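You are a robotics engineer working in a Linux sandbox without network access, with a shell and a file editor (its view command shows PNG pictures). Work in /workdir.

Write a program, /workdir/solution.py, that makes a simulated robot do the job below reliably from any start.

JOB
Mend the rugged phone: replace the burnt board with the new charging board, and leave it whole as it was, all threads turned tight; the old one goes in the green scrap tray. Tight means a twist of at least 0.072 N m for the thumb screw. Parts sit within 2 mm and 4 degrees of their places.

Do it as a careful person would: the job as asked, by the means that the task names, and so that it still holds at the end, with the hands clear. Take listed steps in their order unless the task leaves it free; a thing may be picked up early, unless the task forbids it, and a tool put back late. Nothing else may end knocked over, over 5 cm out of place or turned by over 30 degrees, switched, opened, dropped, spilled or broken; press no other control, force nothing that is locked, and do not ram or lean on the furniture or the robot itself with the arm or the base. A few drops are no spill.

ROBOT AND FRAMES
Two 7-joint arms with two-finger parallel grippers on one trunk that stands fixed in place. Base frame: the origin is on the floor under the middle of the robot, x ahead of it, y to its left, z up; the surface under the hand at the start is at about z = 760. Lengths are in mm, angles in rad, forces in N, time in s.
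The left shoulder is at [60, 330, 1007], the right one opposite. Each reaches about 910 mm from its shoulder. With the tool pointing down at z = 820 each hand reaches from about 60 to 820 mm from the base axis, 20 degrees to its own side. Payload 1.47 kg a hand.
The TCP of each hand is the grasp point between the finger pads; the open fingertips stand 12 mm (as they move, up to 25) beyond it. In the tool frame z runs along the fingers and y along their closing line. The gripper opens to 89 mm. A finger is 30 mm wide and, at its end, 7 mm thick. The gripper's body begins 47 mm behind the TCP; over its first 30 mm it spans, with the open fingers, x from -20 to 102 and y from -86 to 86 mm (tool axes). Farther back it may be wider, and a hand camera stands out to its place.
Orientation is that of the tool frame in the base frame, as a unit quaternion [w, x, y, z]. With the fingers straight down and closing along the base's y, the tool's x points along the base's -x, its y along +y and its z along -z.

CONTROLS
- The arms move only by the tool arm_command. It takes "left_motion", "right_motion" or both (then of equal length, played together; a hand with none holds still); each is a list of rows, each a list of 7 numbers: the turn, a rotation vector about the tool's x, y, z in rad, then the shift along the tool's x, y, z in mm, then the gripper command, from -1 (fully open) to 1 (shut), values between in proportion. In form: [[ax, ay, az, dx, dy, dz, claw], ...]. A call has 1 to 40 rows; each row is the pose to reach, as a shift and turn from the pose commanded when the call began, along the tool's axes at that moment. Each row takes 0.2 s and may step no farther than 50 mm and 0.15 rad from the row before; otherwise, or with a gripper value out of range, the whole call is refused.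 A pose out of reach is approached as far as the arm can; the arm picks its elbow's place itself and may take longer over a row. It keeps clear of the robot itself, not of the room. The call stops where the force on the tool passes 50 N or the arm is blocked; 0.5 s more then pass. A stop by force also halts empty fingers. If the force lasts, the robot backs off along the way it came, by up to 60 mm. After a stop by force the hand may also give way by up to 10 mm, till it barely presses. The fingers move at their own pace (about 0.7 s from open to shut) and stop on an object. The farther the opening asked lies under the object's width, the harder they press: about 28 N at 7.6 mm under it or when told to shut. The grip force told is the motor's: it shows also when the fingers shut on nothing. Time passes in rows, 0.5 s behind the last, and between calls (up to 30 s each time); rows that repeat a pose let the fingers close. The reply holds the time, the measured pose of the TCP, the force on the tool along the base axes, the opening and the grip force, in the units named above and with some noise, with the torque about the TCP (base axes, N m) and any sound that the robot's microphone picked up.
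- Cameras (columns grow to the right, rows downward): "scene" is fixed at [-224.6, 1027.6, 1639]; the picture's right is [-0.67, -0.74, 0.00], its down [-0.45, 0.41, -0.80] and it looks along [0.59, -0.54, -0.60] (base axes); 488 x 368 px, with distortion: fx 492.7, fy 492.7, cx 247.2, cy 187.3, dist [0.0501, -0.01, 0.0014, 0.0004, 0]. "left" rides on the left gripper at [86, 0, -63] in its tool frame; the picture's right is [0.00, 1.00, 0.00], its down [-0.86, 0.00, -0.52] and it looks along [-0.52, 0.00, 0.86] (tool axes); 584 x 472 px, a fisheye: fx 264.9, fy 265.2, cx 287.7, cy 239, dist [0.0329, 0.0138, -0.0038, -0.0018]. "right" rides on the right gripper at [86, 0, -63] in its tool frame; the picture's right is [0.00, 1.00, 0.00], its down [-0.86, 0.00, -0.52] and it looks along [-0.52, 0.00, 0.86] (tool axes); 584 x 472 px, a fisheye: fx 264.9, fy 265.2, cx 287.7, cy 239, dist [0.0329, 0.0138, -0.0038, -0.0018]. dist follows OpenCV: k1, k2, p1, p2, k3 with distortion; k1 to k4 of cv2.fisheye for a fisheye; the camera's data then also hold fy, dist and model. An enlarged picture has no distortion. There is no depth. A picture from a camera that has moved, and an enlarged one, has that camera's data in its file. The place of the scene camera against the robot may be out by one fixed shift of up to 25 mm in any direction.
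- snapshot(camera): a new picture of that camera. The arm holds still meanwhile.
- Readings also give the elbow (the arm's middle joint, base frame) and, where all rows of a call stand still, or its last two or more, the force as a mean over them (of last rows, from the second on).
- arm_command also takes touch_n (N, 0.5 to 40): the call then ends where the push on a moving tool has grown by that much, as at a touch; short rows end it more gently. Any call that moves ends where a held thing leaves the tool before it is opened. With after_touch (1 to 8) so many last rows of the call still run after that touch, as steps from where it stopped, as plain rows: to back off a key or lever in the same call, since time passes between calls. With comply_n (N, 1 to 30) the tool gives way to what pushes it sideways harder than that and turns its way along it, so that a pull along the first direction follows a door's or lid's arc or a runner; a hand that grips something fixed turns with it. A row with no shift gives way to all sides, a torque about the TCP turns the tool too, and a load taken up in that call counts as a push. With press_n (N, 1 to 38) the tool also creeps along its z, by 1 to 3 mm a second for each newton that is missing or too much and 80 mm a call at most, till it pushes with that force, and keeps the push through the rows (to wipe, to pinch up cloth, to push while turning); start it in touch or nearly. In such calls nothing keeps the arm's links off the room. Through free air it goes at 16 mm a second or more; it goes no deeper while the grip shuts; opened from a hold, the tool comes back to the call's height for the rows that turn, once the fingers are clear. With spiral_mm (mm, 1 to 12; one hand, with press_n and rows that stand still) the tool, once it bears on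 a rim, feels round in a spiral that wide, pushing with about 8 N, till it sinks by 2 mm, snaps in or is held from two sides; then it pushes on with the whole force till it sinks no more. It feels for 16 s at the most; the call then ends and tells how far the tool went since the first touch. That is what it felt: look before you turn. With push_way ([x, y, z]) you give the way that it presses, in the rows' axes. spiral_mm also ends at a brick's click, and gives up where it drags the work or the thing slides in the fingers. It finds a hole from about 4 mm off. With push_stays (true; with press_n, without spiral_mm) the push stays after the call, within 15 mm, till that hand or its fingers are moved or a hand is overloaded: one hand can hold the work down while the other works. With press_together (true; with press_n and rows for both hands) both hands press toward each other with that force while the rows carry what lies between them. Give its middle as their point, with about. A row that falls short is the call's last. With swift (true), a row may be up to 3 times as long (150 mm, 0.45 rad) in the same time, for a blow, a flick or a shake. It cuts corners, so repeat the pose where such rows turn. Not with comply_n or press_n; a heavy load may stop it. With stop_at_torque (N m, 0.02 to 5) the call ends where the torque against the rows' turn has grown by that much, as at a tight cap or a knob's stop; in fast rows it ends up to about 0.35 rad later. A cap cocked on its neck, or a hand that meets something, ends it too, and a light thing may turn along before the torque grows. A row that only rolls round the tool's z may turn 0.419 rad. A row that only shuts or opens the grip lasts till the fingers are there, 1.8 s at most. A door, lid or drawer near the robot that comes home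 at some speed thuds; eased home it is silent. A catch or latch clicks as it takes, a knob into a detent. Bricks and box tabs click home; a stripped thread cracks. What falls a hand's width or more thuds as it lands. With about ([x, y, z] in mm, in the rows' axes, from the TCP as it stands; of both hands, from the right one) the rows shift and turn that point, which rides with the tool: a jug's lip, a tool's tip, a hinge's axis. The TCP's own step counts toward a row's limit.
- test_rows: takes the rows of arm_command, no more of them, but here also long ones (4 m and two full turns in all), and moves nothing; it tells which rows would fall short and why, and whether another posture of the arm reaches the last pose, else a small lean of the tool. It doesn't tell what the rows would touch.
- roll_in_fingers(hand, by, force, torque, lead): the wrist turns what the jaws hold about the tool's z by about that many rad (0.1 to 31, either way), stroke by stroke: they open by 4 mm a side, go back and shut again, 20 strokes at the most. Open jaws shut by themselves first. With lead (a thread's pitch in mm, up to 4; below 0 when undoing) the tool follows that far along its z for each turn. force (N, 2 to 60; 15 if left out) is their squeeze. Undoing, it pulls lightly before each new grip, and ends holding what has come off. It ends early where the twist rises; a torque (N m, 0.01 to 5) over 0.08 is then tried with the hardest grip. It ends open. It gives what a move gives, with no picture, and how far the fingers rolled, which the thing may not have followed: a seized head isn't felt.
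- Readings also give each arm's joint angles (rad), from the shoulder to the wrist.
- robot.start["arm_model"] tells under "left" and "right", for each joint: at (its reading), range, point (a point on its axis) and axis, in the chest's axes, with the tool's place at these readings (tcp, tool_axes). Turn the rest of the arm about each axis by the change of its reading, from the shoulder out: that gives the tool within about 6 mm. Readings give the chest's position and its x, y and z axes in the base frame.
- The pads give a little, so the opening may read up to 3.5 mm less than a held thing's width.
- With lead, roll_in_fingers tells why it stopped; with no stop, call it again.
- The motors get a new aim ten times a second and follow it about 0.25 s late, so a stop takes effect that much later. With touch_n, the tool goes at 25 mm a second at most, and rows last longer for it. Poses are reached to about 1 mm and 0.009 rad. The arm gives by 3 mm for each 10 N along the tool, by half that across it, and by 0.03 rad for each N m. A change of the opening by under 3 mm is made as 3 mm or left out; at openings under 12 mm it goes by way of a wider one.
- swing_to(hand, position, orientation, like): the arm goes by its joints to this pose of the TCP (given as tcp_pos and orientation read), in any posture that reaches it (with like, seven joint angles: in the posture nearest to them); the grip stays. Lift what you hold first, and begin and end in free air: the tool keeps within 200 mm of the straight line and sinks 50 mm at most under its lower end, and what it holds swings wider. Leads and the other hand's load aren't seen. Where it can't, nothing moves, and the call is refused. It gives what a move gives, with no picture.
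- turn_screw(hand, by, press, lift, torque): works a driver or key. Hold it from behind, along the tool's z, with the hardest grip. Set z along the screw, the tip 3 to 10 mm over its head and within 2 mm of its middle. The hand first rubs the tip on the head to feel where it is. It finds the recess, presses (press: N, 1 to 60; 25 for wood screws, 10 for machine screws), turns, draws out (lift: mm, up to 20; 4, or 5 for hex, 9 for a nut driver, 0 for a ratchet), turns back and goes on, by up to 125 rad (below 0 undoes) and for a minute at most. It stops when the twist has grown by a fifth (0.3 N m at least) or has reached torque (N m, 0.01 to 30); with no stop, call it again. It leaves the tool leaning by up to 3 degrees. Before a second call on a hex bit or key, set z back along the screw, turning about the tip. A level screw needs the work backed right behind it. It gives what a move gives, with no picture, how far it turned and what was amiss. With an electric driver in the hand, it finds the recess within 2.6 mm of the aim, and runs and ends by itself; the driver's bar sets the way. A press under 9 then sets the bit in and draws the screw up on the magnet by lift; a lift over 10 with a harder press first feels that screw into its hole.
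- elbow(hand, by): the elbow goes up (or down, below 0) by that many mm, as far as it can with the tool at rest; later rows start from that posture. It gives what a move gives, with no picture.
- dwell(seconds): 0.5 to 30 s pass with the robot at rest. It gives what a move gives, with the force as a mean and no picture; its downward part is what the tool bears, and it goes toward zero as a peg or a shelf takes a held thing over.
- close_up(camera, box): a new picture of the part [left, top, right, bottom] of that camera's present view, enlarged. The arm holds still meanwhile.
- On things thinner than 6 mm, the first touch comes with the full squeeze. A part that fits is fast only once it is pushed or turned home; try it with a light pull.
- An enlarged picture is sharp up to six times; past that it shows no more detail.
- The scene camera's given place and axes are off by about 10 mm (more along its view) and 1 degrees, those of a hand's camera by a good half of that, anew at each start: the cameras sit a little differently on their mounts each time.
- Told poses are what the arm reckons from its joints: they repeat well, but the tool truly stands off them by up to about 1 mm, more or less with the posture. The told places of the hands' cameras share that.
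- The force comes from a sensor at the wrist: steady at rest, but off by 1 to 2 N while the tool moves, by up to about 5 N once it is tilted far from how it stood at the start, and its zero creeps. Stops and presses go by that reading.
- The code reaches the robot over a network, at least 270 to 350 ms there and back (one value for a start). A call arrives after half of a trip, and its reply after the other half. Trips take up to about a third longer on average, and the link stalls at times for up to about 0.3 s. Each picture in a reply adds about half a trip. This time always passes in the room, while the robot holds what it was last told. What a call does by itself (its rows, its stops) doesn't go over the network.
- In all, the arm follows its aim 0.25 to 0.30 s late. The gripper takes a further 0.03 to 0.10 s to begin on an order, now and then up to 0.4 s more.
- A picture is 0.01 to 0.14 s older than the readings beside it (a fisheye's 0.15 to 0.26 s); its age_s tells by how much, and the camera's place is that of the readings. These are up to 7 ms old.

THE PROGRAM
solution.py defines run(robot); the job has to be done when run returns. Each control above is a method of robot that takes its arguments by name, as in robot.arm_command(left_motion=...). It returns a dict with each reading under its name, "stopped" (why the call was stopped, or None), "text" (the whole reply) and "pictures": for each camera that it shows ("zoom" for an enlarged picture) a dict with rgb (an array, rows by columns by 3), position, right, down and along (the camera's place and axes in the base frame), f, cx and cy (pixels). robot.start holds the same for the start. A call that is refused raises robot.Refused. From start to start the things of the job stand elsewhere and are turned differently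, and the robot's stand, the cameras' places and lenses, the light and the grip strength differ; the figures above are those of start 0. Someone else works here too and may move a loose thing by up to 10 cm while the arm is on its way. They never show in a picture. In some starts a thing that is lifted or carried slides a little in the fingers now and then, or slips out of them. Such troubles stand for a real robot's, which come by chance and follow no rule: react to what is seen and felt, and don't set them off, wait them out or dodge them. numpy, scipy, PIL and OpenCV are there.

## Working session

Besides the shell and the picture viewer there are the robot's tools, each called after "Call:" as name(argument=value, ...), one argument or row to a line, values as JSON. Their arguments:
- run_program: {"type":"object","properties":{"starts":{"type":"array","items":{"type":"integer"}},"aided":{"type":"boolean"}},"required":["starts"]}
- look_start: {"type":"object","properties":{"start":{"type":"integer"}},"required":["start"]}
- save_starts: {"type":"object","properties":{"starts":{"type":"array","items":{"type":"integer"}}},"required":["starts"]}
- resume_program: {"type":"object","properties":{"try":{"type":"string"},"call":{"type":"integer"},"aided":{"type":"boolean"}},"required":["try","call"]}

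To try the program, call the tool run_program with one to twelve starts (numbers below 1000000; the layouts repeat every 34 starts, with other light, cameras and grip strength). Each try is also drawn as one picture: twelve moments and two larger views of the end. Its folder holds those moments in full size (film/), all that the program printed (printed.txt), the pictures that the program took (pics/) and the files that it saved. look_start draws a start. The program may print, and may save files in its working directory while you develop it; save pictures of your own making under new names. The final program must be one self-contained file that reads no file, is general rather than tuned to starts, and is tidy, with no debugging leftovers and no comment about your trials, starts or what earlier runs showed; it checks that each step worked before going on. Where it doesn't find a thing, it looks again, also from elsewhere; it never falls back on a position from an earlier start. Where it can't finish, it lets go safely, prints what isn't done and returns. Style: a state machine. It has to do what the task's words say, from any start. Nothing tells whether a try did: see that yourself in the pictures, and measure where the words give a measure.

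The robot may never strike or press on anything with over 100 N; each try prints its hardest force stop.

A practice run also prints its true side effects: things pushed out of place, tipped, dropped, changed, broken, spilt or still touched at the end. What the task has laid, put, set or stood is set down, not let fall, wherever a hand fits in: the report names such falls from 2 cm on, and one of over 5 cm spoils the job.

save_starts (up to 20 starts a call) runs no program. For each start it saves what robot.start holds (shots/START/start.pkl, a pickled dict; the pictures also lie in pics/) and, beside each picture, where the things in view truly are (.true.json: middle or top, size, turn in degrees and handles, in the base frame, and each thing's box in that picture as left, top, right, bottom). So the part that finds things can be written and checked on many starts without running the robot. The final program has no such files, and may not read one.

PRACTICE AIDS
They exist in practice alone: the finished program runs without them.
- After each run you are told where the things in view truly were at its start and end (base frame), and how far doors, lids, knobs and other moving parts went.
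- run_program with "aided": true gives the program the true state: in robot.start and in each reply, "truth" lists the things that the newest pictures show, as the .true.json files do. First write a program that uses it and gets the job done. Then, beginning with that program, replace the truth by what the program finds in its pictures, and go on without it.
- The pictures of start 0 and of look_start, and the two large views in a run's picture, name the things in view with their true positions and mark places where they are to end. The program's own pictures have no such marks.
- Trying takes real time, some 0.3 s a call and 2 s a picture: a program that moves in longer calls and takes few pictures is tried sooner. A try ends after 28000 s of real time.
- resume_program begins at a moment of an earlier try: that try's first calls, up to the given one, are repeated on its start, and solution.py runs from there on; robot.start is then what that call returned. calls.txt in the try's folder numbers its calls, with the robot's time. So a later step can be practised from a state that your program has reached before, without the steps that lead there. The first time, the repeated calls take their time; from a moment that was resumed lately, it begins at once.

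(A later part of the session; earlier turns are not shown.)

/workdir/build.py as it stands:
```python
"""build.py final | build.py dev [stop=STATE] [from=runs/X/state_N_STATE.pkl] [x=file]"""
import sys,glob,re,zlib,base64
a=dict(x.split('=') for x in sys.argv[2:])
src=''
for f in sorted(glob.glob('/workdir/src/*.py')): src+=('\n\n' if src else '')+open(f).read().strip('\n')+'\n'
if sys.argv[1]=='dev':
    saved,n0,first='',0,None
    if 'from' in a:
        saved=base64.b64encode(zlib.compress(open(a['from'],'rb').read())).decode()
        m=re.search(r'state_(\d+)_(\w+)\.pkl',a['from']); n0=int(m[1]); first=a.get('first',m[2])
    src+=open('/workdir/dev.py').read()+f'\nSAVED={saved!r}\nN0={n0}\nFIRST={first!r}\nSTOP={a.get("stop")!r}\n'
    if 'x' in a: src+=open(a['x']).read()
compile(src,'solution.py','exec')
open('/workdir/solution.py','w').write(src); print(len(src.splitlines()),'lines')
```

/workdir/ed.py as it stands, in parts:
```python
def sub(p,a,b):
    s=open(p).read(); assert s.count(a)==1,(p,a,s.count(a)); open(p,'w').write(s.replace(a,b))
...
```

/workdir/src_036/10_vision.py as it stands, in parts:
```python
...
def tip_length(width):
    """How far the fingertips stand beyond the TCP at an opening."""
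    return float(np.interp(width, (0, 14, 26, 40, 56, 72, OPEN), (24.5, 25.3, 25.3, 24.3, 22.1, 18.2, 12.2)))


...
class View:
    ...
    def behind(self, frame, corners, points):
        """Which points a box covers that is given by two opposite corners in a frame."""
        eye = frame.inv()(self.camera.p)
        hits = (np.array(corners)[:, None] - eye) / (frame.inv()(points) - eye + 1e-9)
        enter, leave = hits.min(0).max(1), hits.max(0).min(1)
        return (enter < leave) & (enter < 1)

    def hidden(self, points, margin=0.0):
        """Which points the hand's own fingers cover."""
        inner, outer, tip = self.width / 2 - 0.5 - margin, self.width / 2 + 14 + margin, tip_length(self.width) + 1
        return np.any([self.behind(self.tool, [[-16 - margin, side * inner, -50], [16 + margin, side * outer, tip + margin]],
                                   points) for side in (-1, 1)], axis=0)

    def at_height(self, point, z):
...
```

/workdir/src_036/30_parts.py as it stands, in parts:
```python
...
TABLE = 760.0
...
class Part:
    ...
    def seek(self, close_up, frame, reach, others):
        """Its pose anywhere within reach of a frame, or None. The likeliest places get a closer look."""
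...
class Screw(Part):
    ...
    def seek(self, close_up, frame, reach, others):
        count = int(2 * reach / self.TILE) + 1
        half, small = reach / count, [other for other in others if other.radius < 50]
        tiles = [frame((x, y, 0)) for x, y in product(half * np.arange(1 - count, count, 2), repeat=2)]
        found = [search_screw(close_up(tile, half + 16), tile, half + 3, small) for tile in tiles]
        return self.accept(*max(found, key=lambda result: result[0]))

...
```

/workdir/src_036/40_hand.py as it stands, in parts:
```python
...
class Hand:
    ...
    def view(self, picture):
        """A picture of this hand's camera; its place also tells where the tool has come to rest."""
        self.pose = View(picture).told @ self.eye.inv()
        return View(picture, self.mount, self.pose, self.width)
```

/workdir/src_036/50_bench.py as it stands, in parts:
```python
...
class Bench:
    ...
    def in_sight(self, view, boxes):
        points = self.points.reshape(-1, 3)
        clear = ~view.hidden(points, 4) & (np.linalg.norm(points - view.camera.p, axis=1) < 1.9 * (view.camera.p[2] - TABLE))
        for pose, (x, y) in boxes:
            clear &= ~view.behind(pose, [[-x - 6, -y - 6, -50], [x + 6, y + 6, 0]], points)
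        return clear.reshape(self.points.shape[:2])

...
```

```bash
cd /workdir && sed -n 331,770p src/60_job.py; cat src/90_run.py
```

```text
        The hand has to lie flat for that, so it is done at the table's front edge, with the wrist beyond it.
        """
        hand, lean = self.right, min(screw.stance.tilt, np.pi / 2)
        stance = LYING if screw.stance is HEAD_DOWN else STANDING
        x, y, _ = self.bench.edge_spot(screw.pose.p, hand.shoulder, self.known_things(screw))
        goal = Pose.level(x, y, TABLE + stance.height, np.pi)
        self.take(hand, screw)
        self.carry(hand, goal)
        upright, target = hand.aim, goal @ Pose(R=rot("y", lean)) @ hand.hold.inv()
        try:
            hand.go(target.moved(35 * UP), pace=10)
            self.set_down(hand, target, goal)
            screw.assume(stance)
        except Setback:
            self.bench.rule_out(goal.p)
            raise
        finally:
            hand.go(upright.at_height(CLEAR), pace=15)
        hand.retire()

    def start_screw(self, screw):
        """Sets the held screw on its post, here and there round the middle, till the thread takes it."""
        hand, seat = self.right, self.phone.pose @ screw.seat
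        self.carry(hand, seat)
        idle = hand.weigh()
        for nudge in NUDGES:
            if not any(nudge):
                self.remeasure_hold(hand)
            high = self.lower_onto(seat @ Pose((*nudge, 0)))
            if high < -3:
                break
            if high < 2 and hand.is_held_down(idle, 1.7):
                return self.release(hand, seat)
        hand.rise(25, pace=4)
        raise Setback(f"the {screw.name} does not take its thread")

    def screw_grip(self, screw):
        """Where the TCP belongs on a screw that is in the phone."""
        sunk = LEAD * np.clip(THREAD - screw.undone, 0, THREAD)
        return (self.phone.pose @ screw.seat @ screw.grip.pose).p - sunk * UP

    def straddle(self, screw):
        hand = self.right
        self.measure_closed_phone()
        hand.opening = AROUND_HEAD
        grip = Pose(self.screw_grip(screw), pointing_down(self.phone.pose.yaw))
        hand.travel(grip.moved(22 * UP), grip.p[2] + 22)
        if hand.move(grip, pace=4, touch_n=4):
            hand.rise(40)
            raise Setback(f"the fingers met something over the {screw.name}")

    def stroke(self, screw, angle, **options):
        """Winds the wrist back and turns a screw by up to an angle (above 0 does it up); tells if it was stopped."""
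        hand, way = self.right, np.sign(angle)
        hand.roll(hand.roll_left(-way), regrip=AROUND_HEAD)
        before = hand.heading(hand.aim, hand.wrist)
        grip = Pose(self.screw_grip(screw), pointing_down(before))
        error = grip.inv() @ hand.aim
        if np.linalg.norm(error.p) > 0.45 or error.angle > 0.008:
            hand.move(grip, pace=5)
        angle = way * min(abs(angle), abs(hand.roll_left(way)))
        stopped = hand.roll(angle, LEAD * angle, regrip=ON_HEAD, **options)
        if abs(hand.width - HEAD) > 2.5:
            self.leave_screw()
            raise Setback(f"the fingers missed the {screw.name}")
        screw.undone -= before - hand.heading(hand.pose, hand.wrist)
        return bool(stopped)

    def holds_torque(self, screw):
        """Does up the screw in the fingers; tells whether it stood the torque while hardly turning."""
        hand = self.right
        reply = self.robot.roll_in_fingers(hand=hand.side, by=max(screw.undone, 0) / 2 + 6, torque=TIGHT, lead=PITCH)
        stopped, rolled = hand.read(reply) or "", abs(reply["fingers rolled"])
        screw.undone -= rolled
        return "rose to the torque" in stopped and rolled < 1

    def leave_screw(self):
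        self.right.grip(AROUND_HEAD)
        self.right.rise(24)

    # ------------------------------------------------------------ the phone's parts

    def take_out(self, part):
        part.pose = part.pose or self.phone.pose @ part.seat
        self.locate(self.right, part)
        if not part.lies_on_table():
            self.follow_phone(part)
            self.take(self.right, part)
            self.park(self.right)

    def follow_phone(self, part):
        """Takes the phone's place from a part that was just seen in it, unless the part only lies on top."""
        implied = part.pose @ part.seat.inv()
        if abs(implied.p[2] - PHONE_TOP) < 3 and implied.tilt < 0.05:
            self.phone.pose = implied.at_height(PHONE_TOP).level_frame()

    def put_in(self, part):
        if not self.phone_measured:
            self.measure_phone()
        self.locate(self.right, part)
        self.take(self.right, part)
        self.phone_measured = False
        self.insert(part)
        if part is not self.shell:
            self.measure_phone()
        self.locate(self.right, part)
        error = (self.phone.pose @ part.seat).inv() @ part.pose
        if np.linalg.norm(error.p[:2]) > 1.4 or abs(error.p[2]) > 1.0 or error.angle * max(part.size) > 1.5:
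            raise Setback(f"the {part.name} does not sit in its place")

    def insert(self, part):
        """Lowers the held part into its place, feeling round for the opening if it lands on a rim."""
        hand, seat = self.right, self.phone.pose @ part.seat
        self.carry(hand, seat)
        for _ in range(3):
            self.remeasure_hold(hand)
            high = self.lower_onto(seat)
            if high > part.leeway:
                high -= hand.feel_round(3, 4)
            if -3 < high < part.leeway:
                return self.release(hand, seat)
            hand.rise(part.entry + 6 - min(high, part.entry), pace=3)
        hand.rise(20, pace=4)
        raise Setback(f"the {part.name} does not go in")

    def lower_onto(self, seat):
        """Lowers the held part till it touches; tells how far over its seat it then is."""
        hand = self.right
        target = seat @ hand.hold.inv()
        rim = target.moved(hand.load.entry * UP)
        if not hand.move(rim.moved(5.5 * UP), rim.moved(3 * UP), pace=2.5, touch_n=5):
            hand.move(target.moved(-4 * UP), pace=1.2, touch_n=4)
        hand.check_load()
        return hand.pose.p[2] - target.p[2]

    def board_grip(self):
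        """The grip whose lean lets the right hand reach the board's place in the phone."""
        usual, other = BOARD_END_GRIPS
        return usual if self.right_reaches(self.phone.pose @ self.new_board.seat, usual, 17) else other

    def measure_closed_phone(self):
        self.locate(self.right, self.shell)
        self.follow_phone(self.shell)

    def measure_phone(self):
        """Measures the open phone by its main board and its two brass posts."""
        hand, phone = self.right, self.phone
        hand.opening = max(hand.opening, 55)
        for back in (0, 120, 220):
            if back:
                hand.go(self.over_phone(back))
                phone.pose = self.hunt(hand, phone, back) or phone.pose
                phone.pose = phone.pose.at_height(PHONE_TOP).level_frame()
            hand.travel(self.over_phone(0), CLEAR - 10)
            views = [hand.close_up(phone.pose((x, 0, -5)), radius) for x, radius in ((-64, 32), (77, 14))]
            pose, agreement = fit(views, PHONE_PATTERN, phone.pose, LEVEL, (3, 2, 1.2, 0.6))
            if agreement > 0.7:
                phone.pose, self.phone_measured = pose, True
                return
        raise Setback("the phone is not in sight")

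    def over_phone(self, extra):
        return self.within_reach(self.right, self.phone.pose @ Pose((20, 0, 68 + extra), pointing_down(0)))

    # ------------------------------------------------------------ the scrap tray

    def in_tray(self, board):
        corners = (self.tray.inv() @ board.pose)(raised(rectangle(-12, 12, -24, 24), 0))
        return (np.abs(corners[:, :2]) < TRAY_ROOM + 7).all() and corners[:, 2].max() < -5

    def carry_to_tray(self, hand):
        """Carries the held board over the tray, which is measured afresh there; gives the pose to lay it down."""
        target = self.place_in_tray(hand)
        for _ in range(3):
            self.carry_to(hand, target)
            self.remeasure_hold(hand)
            self.look_at_tray(hand)
            before, target = target, self.place_in_tray(hand)
            if np.linalg.norm(target.p - before.p) < 30:
                self.carry_to(hand, target)
                return target
        raise Setback("the scrap tray does not stay in its place")

    def look_at_tray(self, hand):
        for higher, reach in ((0, 30), (70, 130), (110, 200)):
            if higher:
                hand.go(self.within_reach(hand, hand.aim.moved(higher * UP)), pace=30)
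            tray = find_tray(hand.snapshot(), self.tray.p, reach)
            if tray:
                self.tray = tray
                return
        raise Setback("the scrap tray is not in sight")

    def place_in_tray(self, hand):
        """A tool pose that lays the held board on the tray's floor with the fingers clear of the walls."""
        half = hand.width / 2
        fingers = np.array([(x, side * (half + out), tip_length(hand.width) - up)
                            for x in (-15, 15) for side in (-1, 1) for out, up in ((11, 0), (15, 24))])
        board = hand.hold(raised(rectangle(-12, 12, -24, 24), -6))
        options = []
        for lean in np.radians(np.arange(0, 41, 4)):
            for yaw in np.radians(np.arange(90, 271, 10)):
                axes = pointing_down(yaw, lean)
                points = np.vstack([fingers, board]) @ axes.T @ self.tray.R
                low, high = points.min(0), points.max(0)
                spare = TRAY_ROOM - (high - low)[:2] / 2
                inward = (hand.shoulder - self.tray.p) @ self.tray.R
                middle = np.clip(inward[:2], -1, 1) * np.maximum(spare - 14, 0) - (low + high)[:2] / 2
                target = Pose(self.tray((*middle, TRAY_FLOOR - TRAY_RIM - low[2])), axes)
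                if spare.min() > 5 and hand.reaches(target.moved(45 * UP), 10):
                    askew = abs(wrap(yaw - np.pi - hand.bearing(target.p)))
                    options.append(((target @ hand.hold).tilt + 0.15 * askew - 0.02 * min(spare.min(), 14), target))
        if not options:
            self.scrapper = self.left if hand is self.right else self.right
            raise Setback(f"the scrap tray is beyond the {hand.side} hand's reach")
        return min(options, key=lambda option: option[0])[1]

    # ------------------------------------------------------------ seeing

    def sight_shell(self, hand, guess, sightings):
        """Adds a view of the shell, if it is there. To a camera that is not calibrated it may seem higher or lower."""
        view = hand.close_up(guess.p, 95)
        for higher in (0, 10, -10):
            pose = self.shell.match(view, guess.moved(higher * UP), 30, EITHER_WAY)
            if pose and abs(pose.p[2] - PHONE_TOP) < 35 and pose.tilt < 0.08:
                sightings.append((view, pose))
                return True
        return False

    def hunt(self, hand, part, reach, around=None):
        """Looks round a point, or the place where a part was last seen, from where the hand is."""
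        x, y, z = part.pose.p if around is None else around
        frame = Pose((x, y, z if part is self.phone else TABLE + part.height + 8))
        return part.seek(hand.close_up, frame, reach, [other for other in self.parts if other is not part and other.pose])

    def locate(self, hand, part):
        """Takes the hand over a part and measures it. If it is gone, searches from farther and farther off."""
        for back in (0, 110, 210, None)[min(part.misses // 2, 2):]:
            if back is None:
                part.pose = self.search_bench(hand, part)
            elif back:
                hand.go(self.backed_off(hand, part, back))
                pose = self.hunt(hand, part, back + 20)
                if not pose:
                    continue
                part.pose = pose
            hand.opening = self.grasp_of(hand, part)[1].opening
            hand.travel(self.backed_off(hand, part, 0), CLEAR - 15)
            view = hand.close_up(part.pose.p, max(part.radius, 18) + 8)
            pose = part.measure(view, part.pose, 8) or self.hunt(hand, part, 45)
            if pose:
                part.pose = pose
                return
        raise Setback(f"the {part.name} is not in sight")

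    def search_bench(self, hand, part):
        """Searches for a part with the right hand's camera from each outlook over the bench."""
        self.left.retire()
        part.misses = 0
        for x, y, z in sorted(OUTLOOKS, key=lambda outlook: abs(outlook[1] - part.pose.p[1])):
            self.right.travel(self.right.looking_from(np.array((x, y, z)), FROM_ABOVE), CLEAR)
            for ahead in (-70, 130):
                pose = self.hunt(self.right, part, 170, (x + ahead, y + (120 if y > 0 else 0), PHONE_TOP))
                if pose:
                    if hand is self.left:
                        self.right.retire()
                    return pose
        raise Setback(f"the {part.name} is nowhere in sight")

    # ------------------------------------------------------------ handling

    def grasp_of(self, hand, part):
        """The tool's pose for taking a part where it lies, and the grip."""
        lying = part.settled()
        if hand is self.right:
            return lying @ part.grip.pose, part.grip
        half_turn = Pose(R=rot("z", np.pi if (lying.p - hand.shoulder) @ lying.R[:, 1] < 0 else 0))
        for lean in np.radians(np.arange(27.5, 50, 2.5)):
            grip = board_side_grip(lean, (0, -9, -9, 9)[part.snags % 4])
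            grasp = lying @ half_turn @ grip.pose
            if hand.reaches(grasp, 12) and hand.reaches(grasp.moved(55 * UP), 12):
                break
        return grasp, grip

    def backed_off(self, hand, part, extra):
        """A pose over a part's grasp from which the camera sees it."""
        return self.within_reach(hand, self.grasp_of(hand, part)[0].moved(52 * UP).nudged([0, 0, -extra, 0, 0, 0]))

    def within_reach(self, hand, pose):
        for _ in range(40):
            if hand.reaches(pose):
                break
            pose = pose.moved(0.01 * (hand.shoulder - pose.p) * (1, 1, 0))
        return pose

    def right_reaches(self, pose, grip, spare=25):
        return self.right.reaches((pose @ grip.pose).moved(60 * UP), spare)

    def take(self, hand, part):
        """Takes a part that was just measured and lifts it a little."""
        grasp, grip = self.grasp_of(hand, part)
        hand.go(grasp.moved(36 * UP))
        if not hand.move(grasp.moved(5 * UP), pace=8, touch_n=6):
            hand.sink(5, touch=4, pace=1.5)
        if hand.pose.p[2] > grasp.p[2] + 2.5:
            hand.rise(40)
            part.snags += 1
            if part.snags % 2 == 0:
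                self.drag_clear(hand, part)
            raise Setback(f"the fingers met something beside the {part.name}")
        hand.grip(grip.width - 12)
        if abs(hand.width - grip.width) > 2.5:
            hand.grip(grip.opening)
            hand.rise(40)
            part.misses += 1
            raise Setback(f"the fingers missed the {part.name}")
        hold = hand.pose.inv() @ part.settled()
        hand.load, hand.held_by, hand.hold = part, grip, Pose(hold.p * (1, 0, 1), hold.R)
        part.snags = part.misses = 0
        hand.rise(12, pace=3)

    def drag_clear(self, hand, part):
        """Slides a hemmed-in part off the thing next to it with the shut fingertips."""
        if np.linalg.norm(part.pose.p - self.phone.pose(part.seat.p)) < 4:
            return
        thing, size = min(self.known_things(part), key=lambda known: gaps(*known, part.pose.p).max())
        axis = np.argmax(gaps(thing, size, part.pose.p))
        way = thing.R[:, axis] * np.sign(thing.inv()(part.pose.p)[axis])
        if thing is self.spare_tray and gaps(thing, size, part.pose.p).max() < 0:
            way = -thing.R[:, 1] * np.sign(thing.R[0, 1])
        elif thing is self.tray and gaps(thing, size, part.pose.p).max() < 0:
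            way = -way
        shift = 22 * rot("z", (0, 0, np.pi / 2, -np.pi / 2)[part.snags // 2 % 4]) @ (way * (1, 1, 0))
        axes = self.grasp_of(hand, part)[0].R
        tip = axes @ (-15 * (axes[2, 0] > 0.1), 0, tip_length(0))
        hand.opening = 0.0
        hand.go(Pose(part.pose.p - tip + 22 * UP, axes))
        if hand.sink(28, touch=3, pace=2):
            hand.drag(shift)
            part.pose = part.pose.moved(shift)
        hand.rise(40)

    def known_things(self, but=None, with_room=True):
        things = [(part.pose, part.room if with_room else part.size)
                  for part in (self.phone, *self.parts) if part.pose and part is not but]
        return things + [(pose, size) for pose, size in ((self.tray, TRAY_SIZE), (self.spare_tray, (75, 50))) if pose]

    def carry(self, hand, goal):
        self.carry_to(hand, goal @ hand.hold.inv())

    def carry_to(self, hand, target):
        """Carries the held part low over the bench till the tool stands above a target."""
        part = hand.load
        ceiling = PHONE_TOP + (22 if hand is self.left or part in self.screws else 8)
        if self.bench.crosses_clutter(hand.pose.p, target.p, part.radius + 25, self.known_things()):
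            ceiling = PHONE_TOP + 45
        height = ceiling + part.height - (target.R @ hand.hold.p)[2]
        hand.travel(target.at_height(height), height, pace=30)

    def remeasure_hold(self, hand):
        """Looks at how the part now sits in the fingers."""
        view = hand.close_up(hand.pose(hand.hold.p), hand.load.radius + 10)
        pose = hand.load.measure(view, hand.pose @ hand.hold, 10, HELD)
        if pose:
            hand.hold = hand.pose.inv() @ pose

    def best_berth(self, hand, part, tool, hold):
        """The best place, as (merit, pose), where a part that is held like this can be set down and taken again."""
        others = [other for other in self.parts if other is not part and other.berth]
        taken, options = self.known_things(part) + [(other.berth, other.room) for other in others], []
        places, home = self.bench.points, self.phone.pose(part.seat.p)
        cost = 0.7 * sum(np.linalg.norm(places - end, axis=2) for end in (tool.p, home))
        cost += 0.9 * np.abs(places[..., 0] - self.bench.front - part.from_edge) + 2 * self.bench.clutter_from(home)
        for other in others:
            if self.parts.index(other) < self.parts.index(part):
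                cost += peril(part, home, places, other, other.berth.p)
            else:
                cost += peril(other, self.phone.pose(other.seat.p), other.berth.p, part, places)
        for yaw in np.radians(np.arange(-180, 180, 22.5)):
            free, merit = self.bench.spots(part.room + 6, yaw, taken)
            goals = Pose(places[free], rot("z", yaw)) @ part.rest
            tools = (goals @ hold.inv(), goals @ part.grip.pose)
            usable = hand.reaches(tools[0].moved(60 * UP), 12) & self.right_reaches(goals, part.grip)
            usable &= hand.turns_to(tools[0]) & self.right.turns_to(tools[1]) & (goals.p[:, 1] < self.tray.p[1])
            merit = (merit - cost)[free] - 40 * np.linalg.norm(tools[0].R - tool.R)
            if usable.any():
                best = np.argmax(np.where(usable, merit, -np.inf))
                options.append((merit[best], Pose(goals.p[best], goals.R)))
        if not options:
            raise Setback(f"there is no place for the {part.name}")
        return max(options, key=lambda option: option[0])

    def plan_berths(self):
        """Reserves a place for each part that comes out, giving first choice to the largest or to the last ones."""
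        self.old_board.berth, plans = self.tray, []
        for order in ((self.shell, *self.screws, self.speaker, self.battery),
                      (self.speaker, self.battery, *self.screws, self.shell)):
            total = 0
            for part in order:
                part.berth = None
            for part in order:
                grasp = self.phone.pose @ part.seat @ part.grip.pose
                merit, part.berth = self.best_berth(self.right, part, grasp, part.grip.pose.inv())
                total += merit
            plans.append((total, {part: part.berth for part in order}))
        for part, berth in max(plans, key=lambda plan: plan[0])[1].items():
            part.berth = berth

    def park(self, hand):
        goal = hand.load.berth = self.best_berth(hand, hand.load, hand.pose, hand.hold)[1]
        try:
            self.carry(hand, goal)
            self.remeasure_hold(hand)
            self.set_down(hand, goal @ hand.hold.inv(), goal)
        except Setback:
            if hand.load:
                self.bench.rule_out(goal.p)
            raise

    def set_down(self, hand, target, goal=None):
        """Lowers the held part onto the surface at a tool pose and lets go."""
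        leeway = 4.5 + self.bench.refusals
        touched = hand.move(target.moved(8 * UP), pace=8, touch_n=4)
        hand.check_load()
        if not (touched or hand.sink(16, touch=3, pace=1.5)) or hand.pose.p[2] > target.p[2] + leeway:
            hand.rise(40)
            raise Setback(f"there is no level footing for the {hand.load.name}")
        self.release(hand, goal or hand.pose @ hand.hold)

    def let_down(self, hand):
        """Lowers the held part onto whatever is under it and lets go."""
        if not hand.sink(hand.pose.p[2] - TABLE, touch=4, pace=4):
            raise Setback(f"there is nothing under the {hand.load.name}")
        self.release(hand, hand.pose @ hand.hold)

    def release(self, hand, place):
        hand.load.pose, hand.load = place, None
        hand.grip(hand.held_by.opening)
        hand.rise(52, pace=15)
def run(robot):
    Repair(robot).run()
```

```bash
cd /workdir && cat ed.py && cat > e1.py <<'EOF'
from ed import *
sub(V, """        inner, outer, tip = self.width / 2 - 0.5 - margin, self.width / 2 + 14 + margin, tip_length(self.width) + 1
        return np.any([self.behind(self.tool, [[-16 - margin, side * inner, -50], [16 + margin, side * outer, tip + margin]],
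                                   points) for side in (-1, 1)], axis=0)
""", """        finger = np.array([[-16, self.width / 2 - 0.5, -50], [16, self.width / 2 + 14, tip_length(self.width) + 1]])
        finger += [[-margin], [margin]]
        return np.any([self.behind(self.tool, finger * (1, side, 1), points) for side in (-1, 1)], axis=0)
""")
sub(B, """        points = self.points.reshape(-1, 3)
        clear = ~view.hidden(points, 4) & (np.linalg.norm(points - view.camera.p, axis=1) < 1.9 * (view.camera.p[2] - TABLE))
""", """        points, eye = self.points.reshape(-1, 3), view.camera.p
        clear = ~view.hidden(points, 4) & (np.linalg.norm(points - eye, axis=1) < 1.9 * (eye[2] - TABLE))
""")
sub(J, """        return part.seek(hand.close_up, frame, reach, [other for other in self.parts if other is not part and other.pose])
""", """        others = [other for other in self.parts if other is not part and other.pose]
        return part.seek(hand.close_up, frame, reach, others)
""")
EOF
python3 e1.py && python3 build.py final && python3 lint.py | grep -v UNUSED; cat dev.py | head -150
```

```text
def sub(p,a,b):
    s=open(p).read(); assert s.count(a)==1,(p,a,s.count(a)); open(p,'w').write(s.replace(a,b))
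def between(p,a,b,new):
    s=open(p).read(); i=s.index(a); j=s.index(b,i); open(p,'w').write(s[:i]+new+s[j:])
V,M,P,H,B,J=['src/%s.py'%n for n in '10_vision 20_match 30_parts 40_hand 50_bench 60_job'.split()]
1817 lines
ATTR never read {'back_to'}
UNDEFINED set()


# ================================================================ DEV HARNESS (not part of the final program)
import pickle as _pk, time as _time, traceback as _tb
_LOG = open('log.txt', 'a', buffering=1)
np.set_printoptions(precision=2, suppress=True, linewidth=220)
def log(*a): print(*a, file=_LOG)
def ps(p): return 'None' if p is None else '%s yaw %.2f tilt %.2f' % (p.p, np.degrees(p.yaw), np.degrees(p.tilt))
def six(m): return '%s %s' % (m.p, np.degrees(Rotation.from_matrix(m.R).as_rotvec()))
class Spy:
    def __init__(s, robot):
        s._r = robot; s.start = robot.start; s.Refused = robot.Refused; s.n = N0; s.truth = {}
    def __getattr__(s, name):
        def call(**kw):
            try: rep = getattr(s._r, name)(**kw)
            except s._r.Refused as e:
                log('  REFUSED', name, e); raise
            s.n += 1
            if s.n > N0 + 1200: raise RuntimeError('too many calls')
            h = kw.get('hand') or kw.get('camera') or ('left' if 'left_motion' in kw else 'right')
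            if 'pictures' in rep and rep['pictures'] and name in ('snapshot', 'close_up'):
                pic = list(rep['pictures'].values())[0]
                _pk.dump({'pic': pic, 'hand': h}, open('p%03d.pkl' % s.n, 'wb'))
                log('  #%d %s %s' % (s.n, name, kw.get('box', '')))
            else:
                rows = kw.get(h + '_motion'); opt = {k: v for k, v in kw.items() if not k.endswith('_motion')}
                ex = {k: v for k, v in rep.items() if not k.startswith(('left', 'right', 'chest', 'head')) and k not in ('pictures', 'truth', 'text', 'time_s', 'stopped')}
                log('  #%d t%.0f %s %s%s %s -> %s F%s Mz %.2f w%.1f/%.0f j7 %.2f %s %s' % (s.n, rep['time_s'], h[0], name if not rows else '%dr' % len(rows), np.array(rows[-1]) if rows else '', opt or '',
                    rep[h + '_tcp_pos'], rep.get(h + '_mean force', rep[h + '_ft_force']), rep[h + '_moment'][2], rep[h + '_width'], rep[h + '_finger_force'], rep[h + '_joint angles'][6], (rep['stopped'] or '')[:150].replace('the force on the tool changed by as much as', 'F'), ex or ''))
                odd = [l for l in rep['text'].split('\n') if not l.startswith(('left', 'right', 'chest', 'head', 'time_s', 'stopped in row', 'truth'))]
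                if odd: log('      TEXT', ' | '.join(odd)[:400])
                if rows and len(rows) > 5 and np.linalg.norm(rows[-1][3:6]) > 90 or odd: log('      JOINTS', rep[h + '_joint angles'], rep[h + '_elbow'])
            t = rep.get('truth')
            if t:
                for x in (t['things'] if isinstance(t, dict) else t):
                    if 'centre' in x and any(k in x['name'] for k in ('board', 'speaker', 'battery', 'shell', 'screw', 'phone', 'tray')):
                        key = x['name'] + (str(int(x['centre'][1] // 60)) if 'screw' in x['name'] else '')
                        val = (x['centre'], x.get('yaw'), x.get('tilt'))
                        if s.truth.get(key) != val: s.truth[key] = val; log('      TRUE', x['name'], *val)
            return rep
        return call
def _plain(o):
    if isinstance(o, Pose): return ('POSE', o.p.tolist(), o.R.tolist())
    if isinstance(o, np.ndarray): return ('ARR', o.tolist(), str(o.dtype))
    if isinstance(o, Part): return ('PART', o.name)
    if isinstance(o, (list, tuple)): return ('SEQ', [_plain(x) for x in o])
    if isinstance(o, (np.floating, np.integer)): return o.item()
    return o
def _dump(job):
    d = {}
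    for k, v in vars(job).items():
        if k == 'scrapper': continue
        if isinstance(v, Hand): d[k] = {a: _plain(getattr(v, a)) for a in ('mount', 'eye', 'opening', 'load', 'hold', 'pose', 'width', 'wrist', 'twisted', 'aim', 'readings', 'force', 'at_rest')}; d[k]['lens'] = {a: _plain(b) for a, b in v.lens.items() if a != 'rgb'}
        elif isinstance(v, Part): d[k] = {a: _plain(getattr(v, a)) for a in ('pose', 'berth') if hasattr(v, a)}
        elif k == 'screws': d['SCREWS'] = [{a: _plain(b) for a, b in vars(x).items() if a in ('pose', 'berth', 'fast', 'tight', 'undone')} | {'tilt': x.stance.tilt} for x in v]
        elif isinstance(v, Bench): d[k] = {a: _plain(b) for a, b in vars(v).items()}
        elif k in ('tray', 'spare_tray', 'free', 'tight', 'phone_measured'): d[k] = _plain(v)
        elif k == 'undone': d[k] = ('RAW', {a: float(b) for a, b in v.items()})
    return d
def _load(job, d):
    parts = {p.name: p for p in job.parts}
    def back(o):
        if isinstance(o, tuple):
            return {'RAW': lambda: o[1], 'POSE': lambda: Pose(o[1], o[2]), 'ARR': lambda: np.array(o[1], o[2]), 'PART': lambda: parts[o[1]], 'SEQ': lambda: [back(x) for x in o[1]]}[o[0]]()
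        return o
    for k, v in d.items():
        if k == 'SCREWS':
            for x, y in zip(job.screws, v):
                for a, b in y.items(): setattr(x, a, back(b))
                x.assume(min((STANDING, LEANING, LYING, HEAD_DOWN), key=lambda s: abs(s.tilt - y.get('tilt', 0))))
            continue
        if k == 'bench': job.bench = Bench.__new__(Bench)
            for a, b in v.items():
                if a == 'lens': b = {x: back(y) for x, y in b.items()}; b['rgb'] = np.zeros((472, 584, 3), np.uint8); setattr(getattr(job, k), a, b)
                else: setattr(getattr(job, k), a, back(b))
        else: setattr(job, k, back(v))
def _fix(job):
    if job.phone.pose: job.old_board.grip = job.new_board.grip = job.board_grip()
    for h in (job.left, job.right):
        if h.load: h.held_by = h.load.grip if h is job.right else board_side_grip(.5)
def _trace(cls, name, show):
    f = getattr(cls, name)
    def g(*a, **k):
        r = f(*a, **k); log('   ', name, show(r, *a, **k)); return r
    setattr(cls, name, g)
_fit = fit
def fit(views, pattern, pose, *a, **k):
    r = _fit(views, pattern, pose, *a, **k); log('      fit', ps(r[0]), '%.2f' % r[1]); return r
_sd = search_disc
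def search_disc(*a, **k):
    r = _sd(*a, **k); log('      disc %.2f %s' % (r[0], r[1].p)); return r
_ss = search_screw
def search_screw(*a, **k):
    r = _ss(*a, **k); log('      screw %.2f tilt %.2f %s' % (r[0], r[1].tilt, ps(r[2]))); return r
_sm = solve_mount
def solve_mount(*a):
    r = _sm(*a); log('    mount', six(r[0]), 'pose', ps(r[1]), '%.2f' % r[2]); return r
_print = print
def run(robot):
    spy = Spy(robot)
    if SAVED:
        import zlib, base64
        d = _pk.loads(zlib.decompress(base64.b64decode(SAVED)))
        st = dict(robot.start); st['pictures'] = {}
        for h in ('left', 'right'):
            st['pictures'][h] = dict(rgb=np.zeros((472, 584, 3), np.uint8), position=[0, 0, 0], right=[1, 0, 0], down=[0, 1, 0], along=[0, 0, 1])
            for k, v in (('_orientation', [0, 0, 1, 0]), ('_tcp_pos', [0, 0, 0]), ('_width', 0), ('_ft_force', [0, 0, 0]), ('_moment', [0, 0, 0]), ('_joint angles', [0] * 7)): st.setdefault(h + k, v)
        spy.start = st
    job = Repair(spy)
    if SAVED: _load(job, d); _fix(job)
    step = job.step
    def traced(state):
        log('STATE', state.name, 'after call', spy.n)
        _pk.dump(_dump(job), open('state_%03d_%s.pkl' % (spy.n, state.name), 'wb'))
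        if state.name == STOP: return State.DONE
        try: return step(state)
        except Exception as e:
            log('SETBACK', type(e).__name__, e)
            if not isinstance(e, Setback): log(_tb.format_exc())
            raise
    job.step = traced
    if 'experiment' in globals(): return experiment(job, spy)
    job.run(*([State[FIRST]] if FIRST else []))
```

```bash
cd /workdir && python3 build.py dev
```

```text
1946 lines
```

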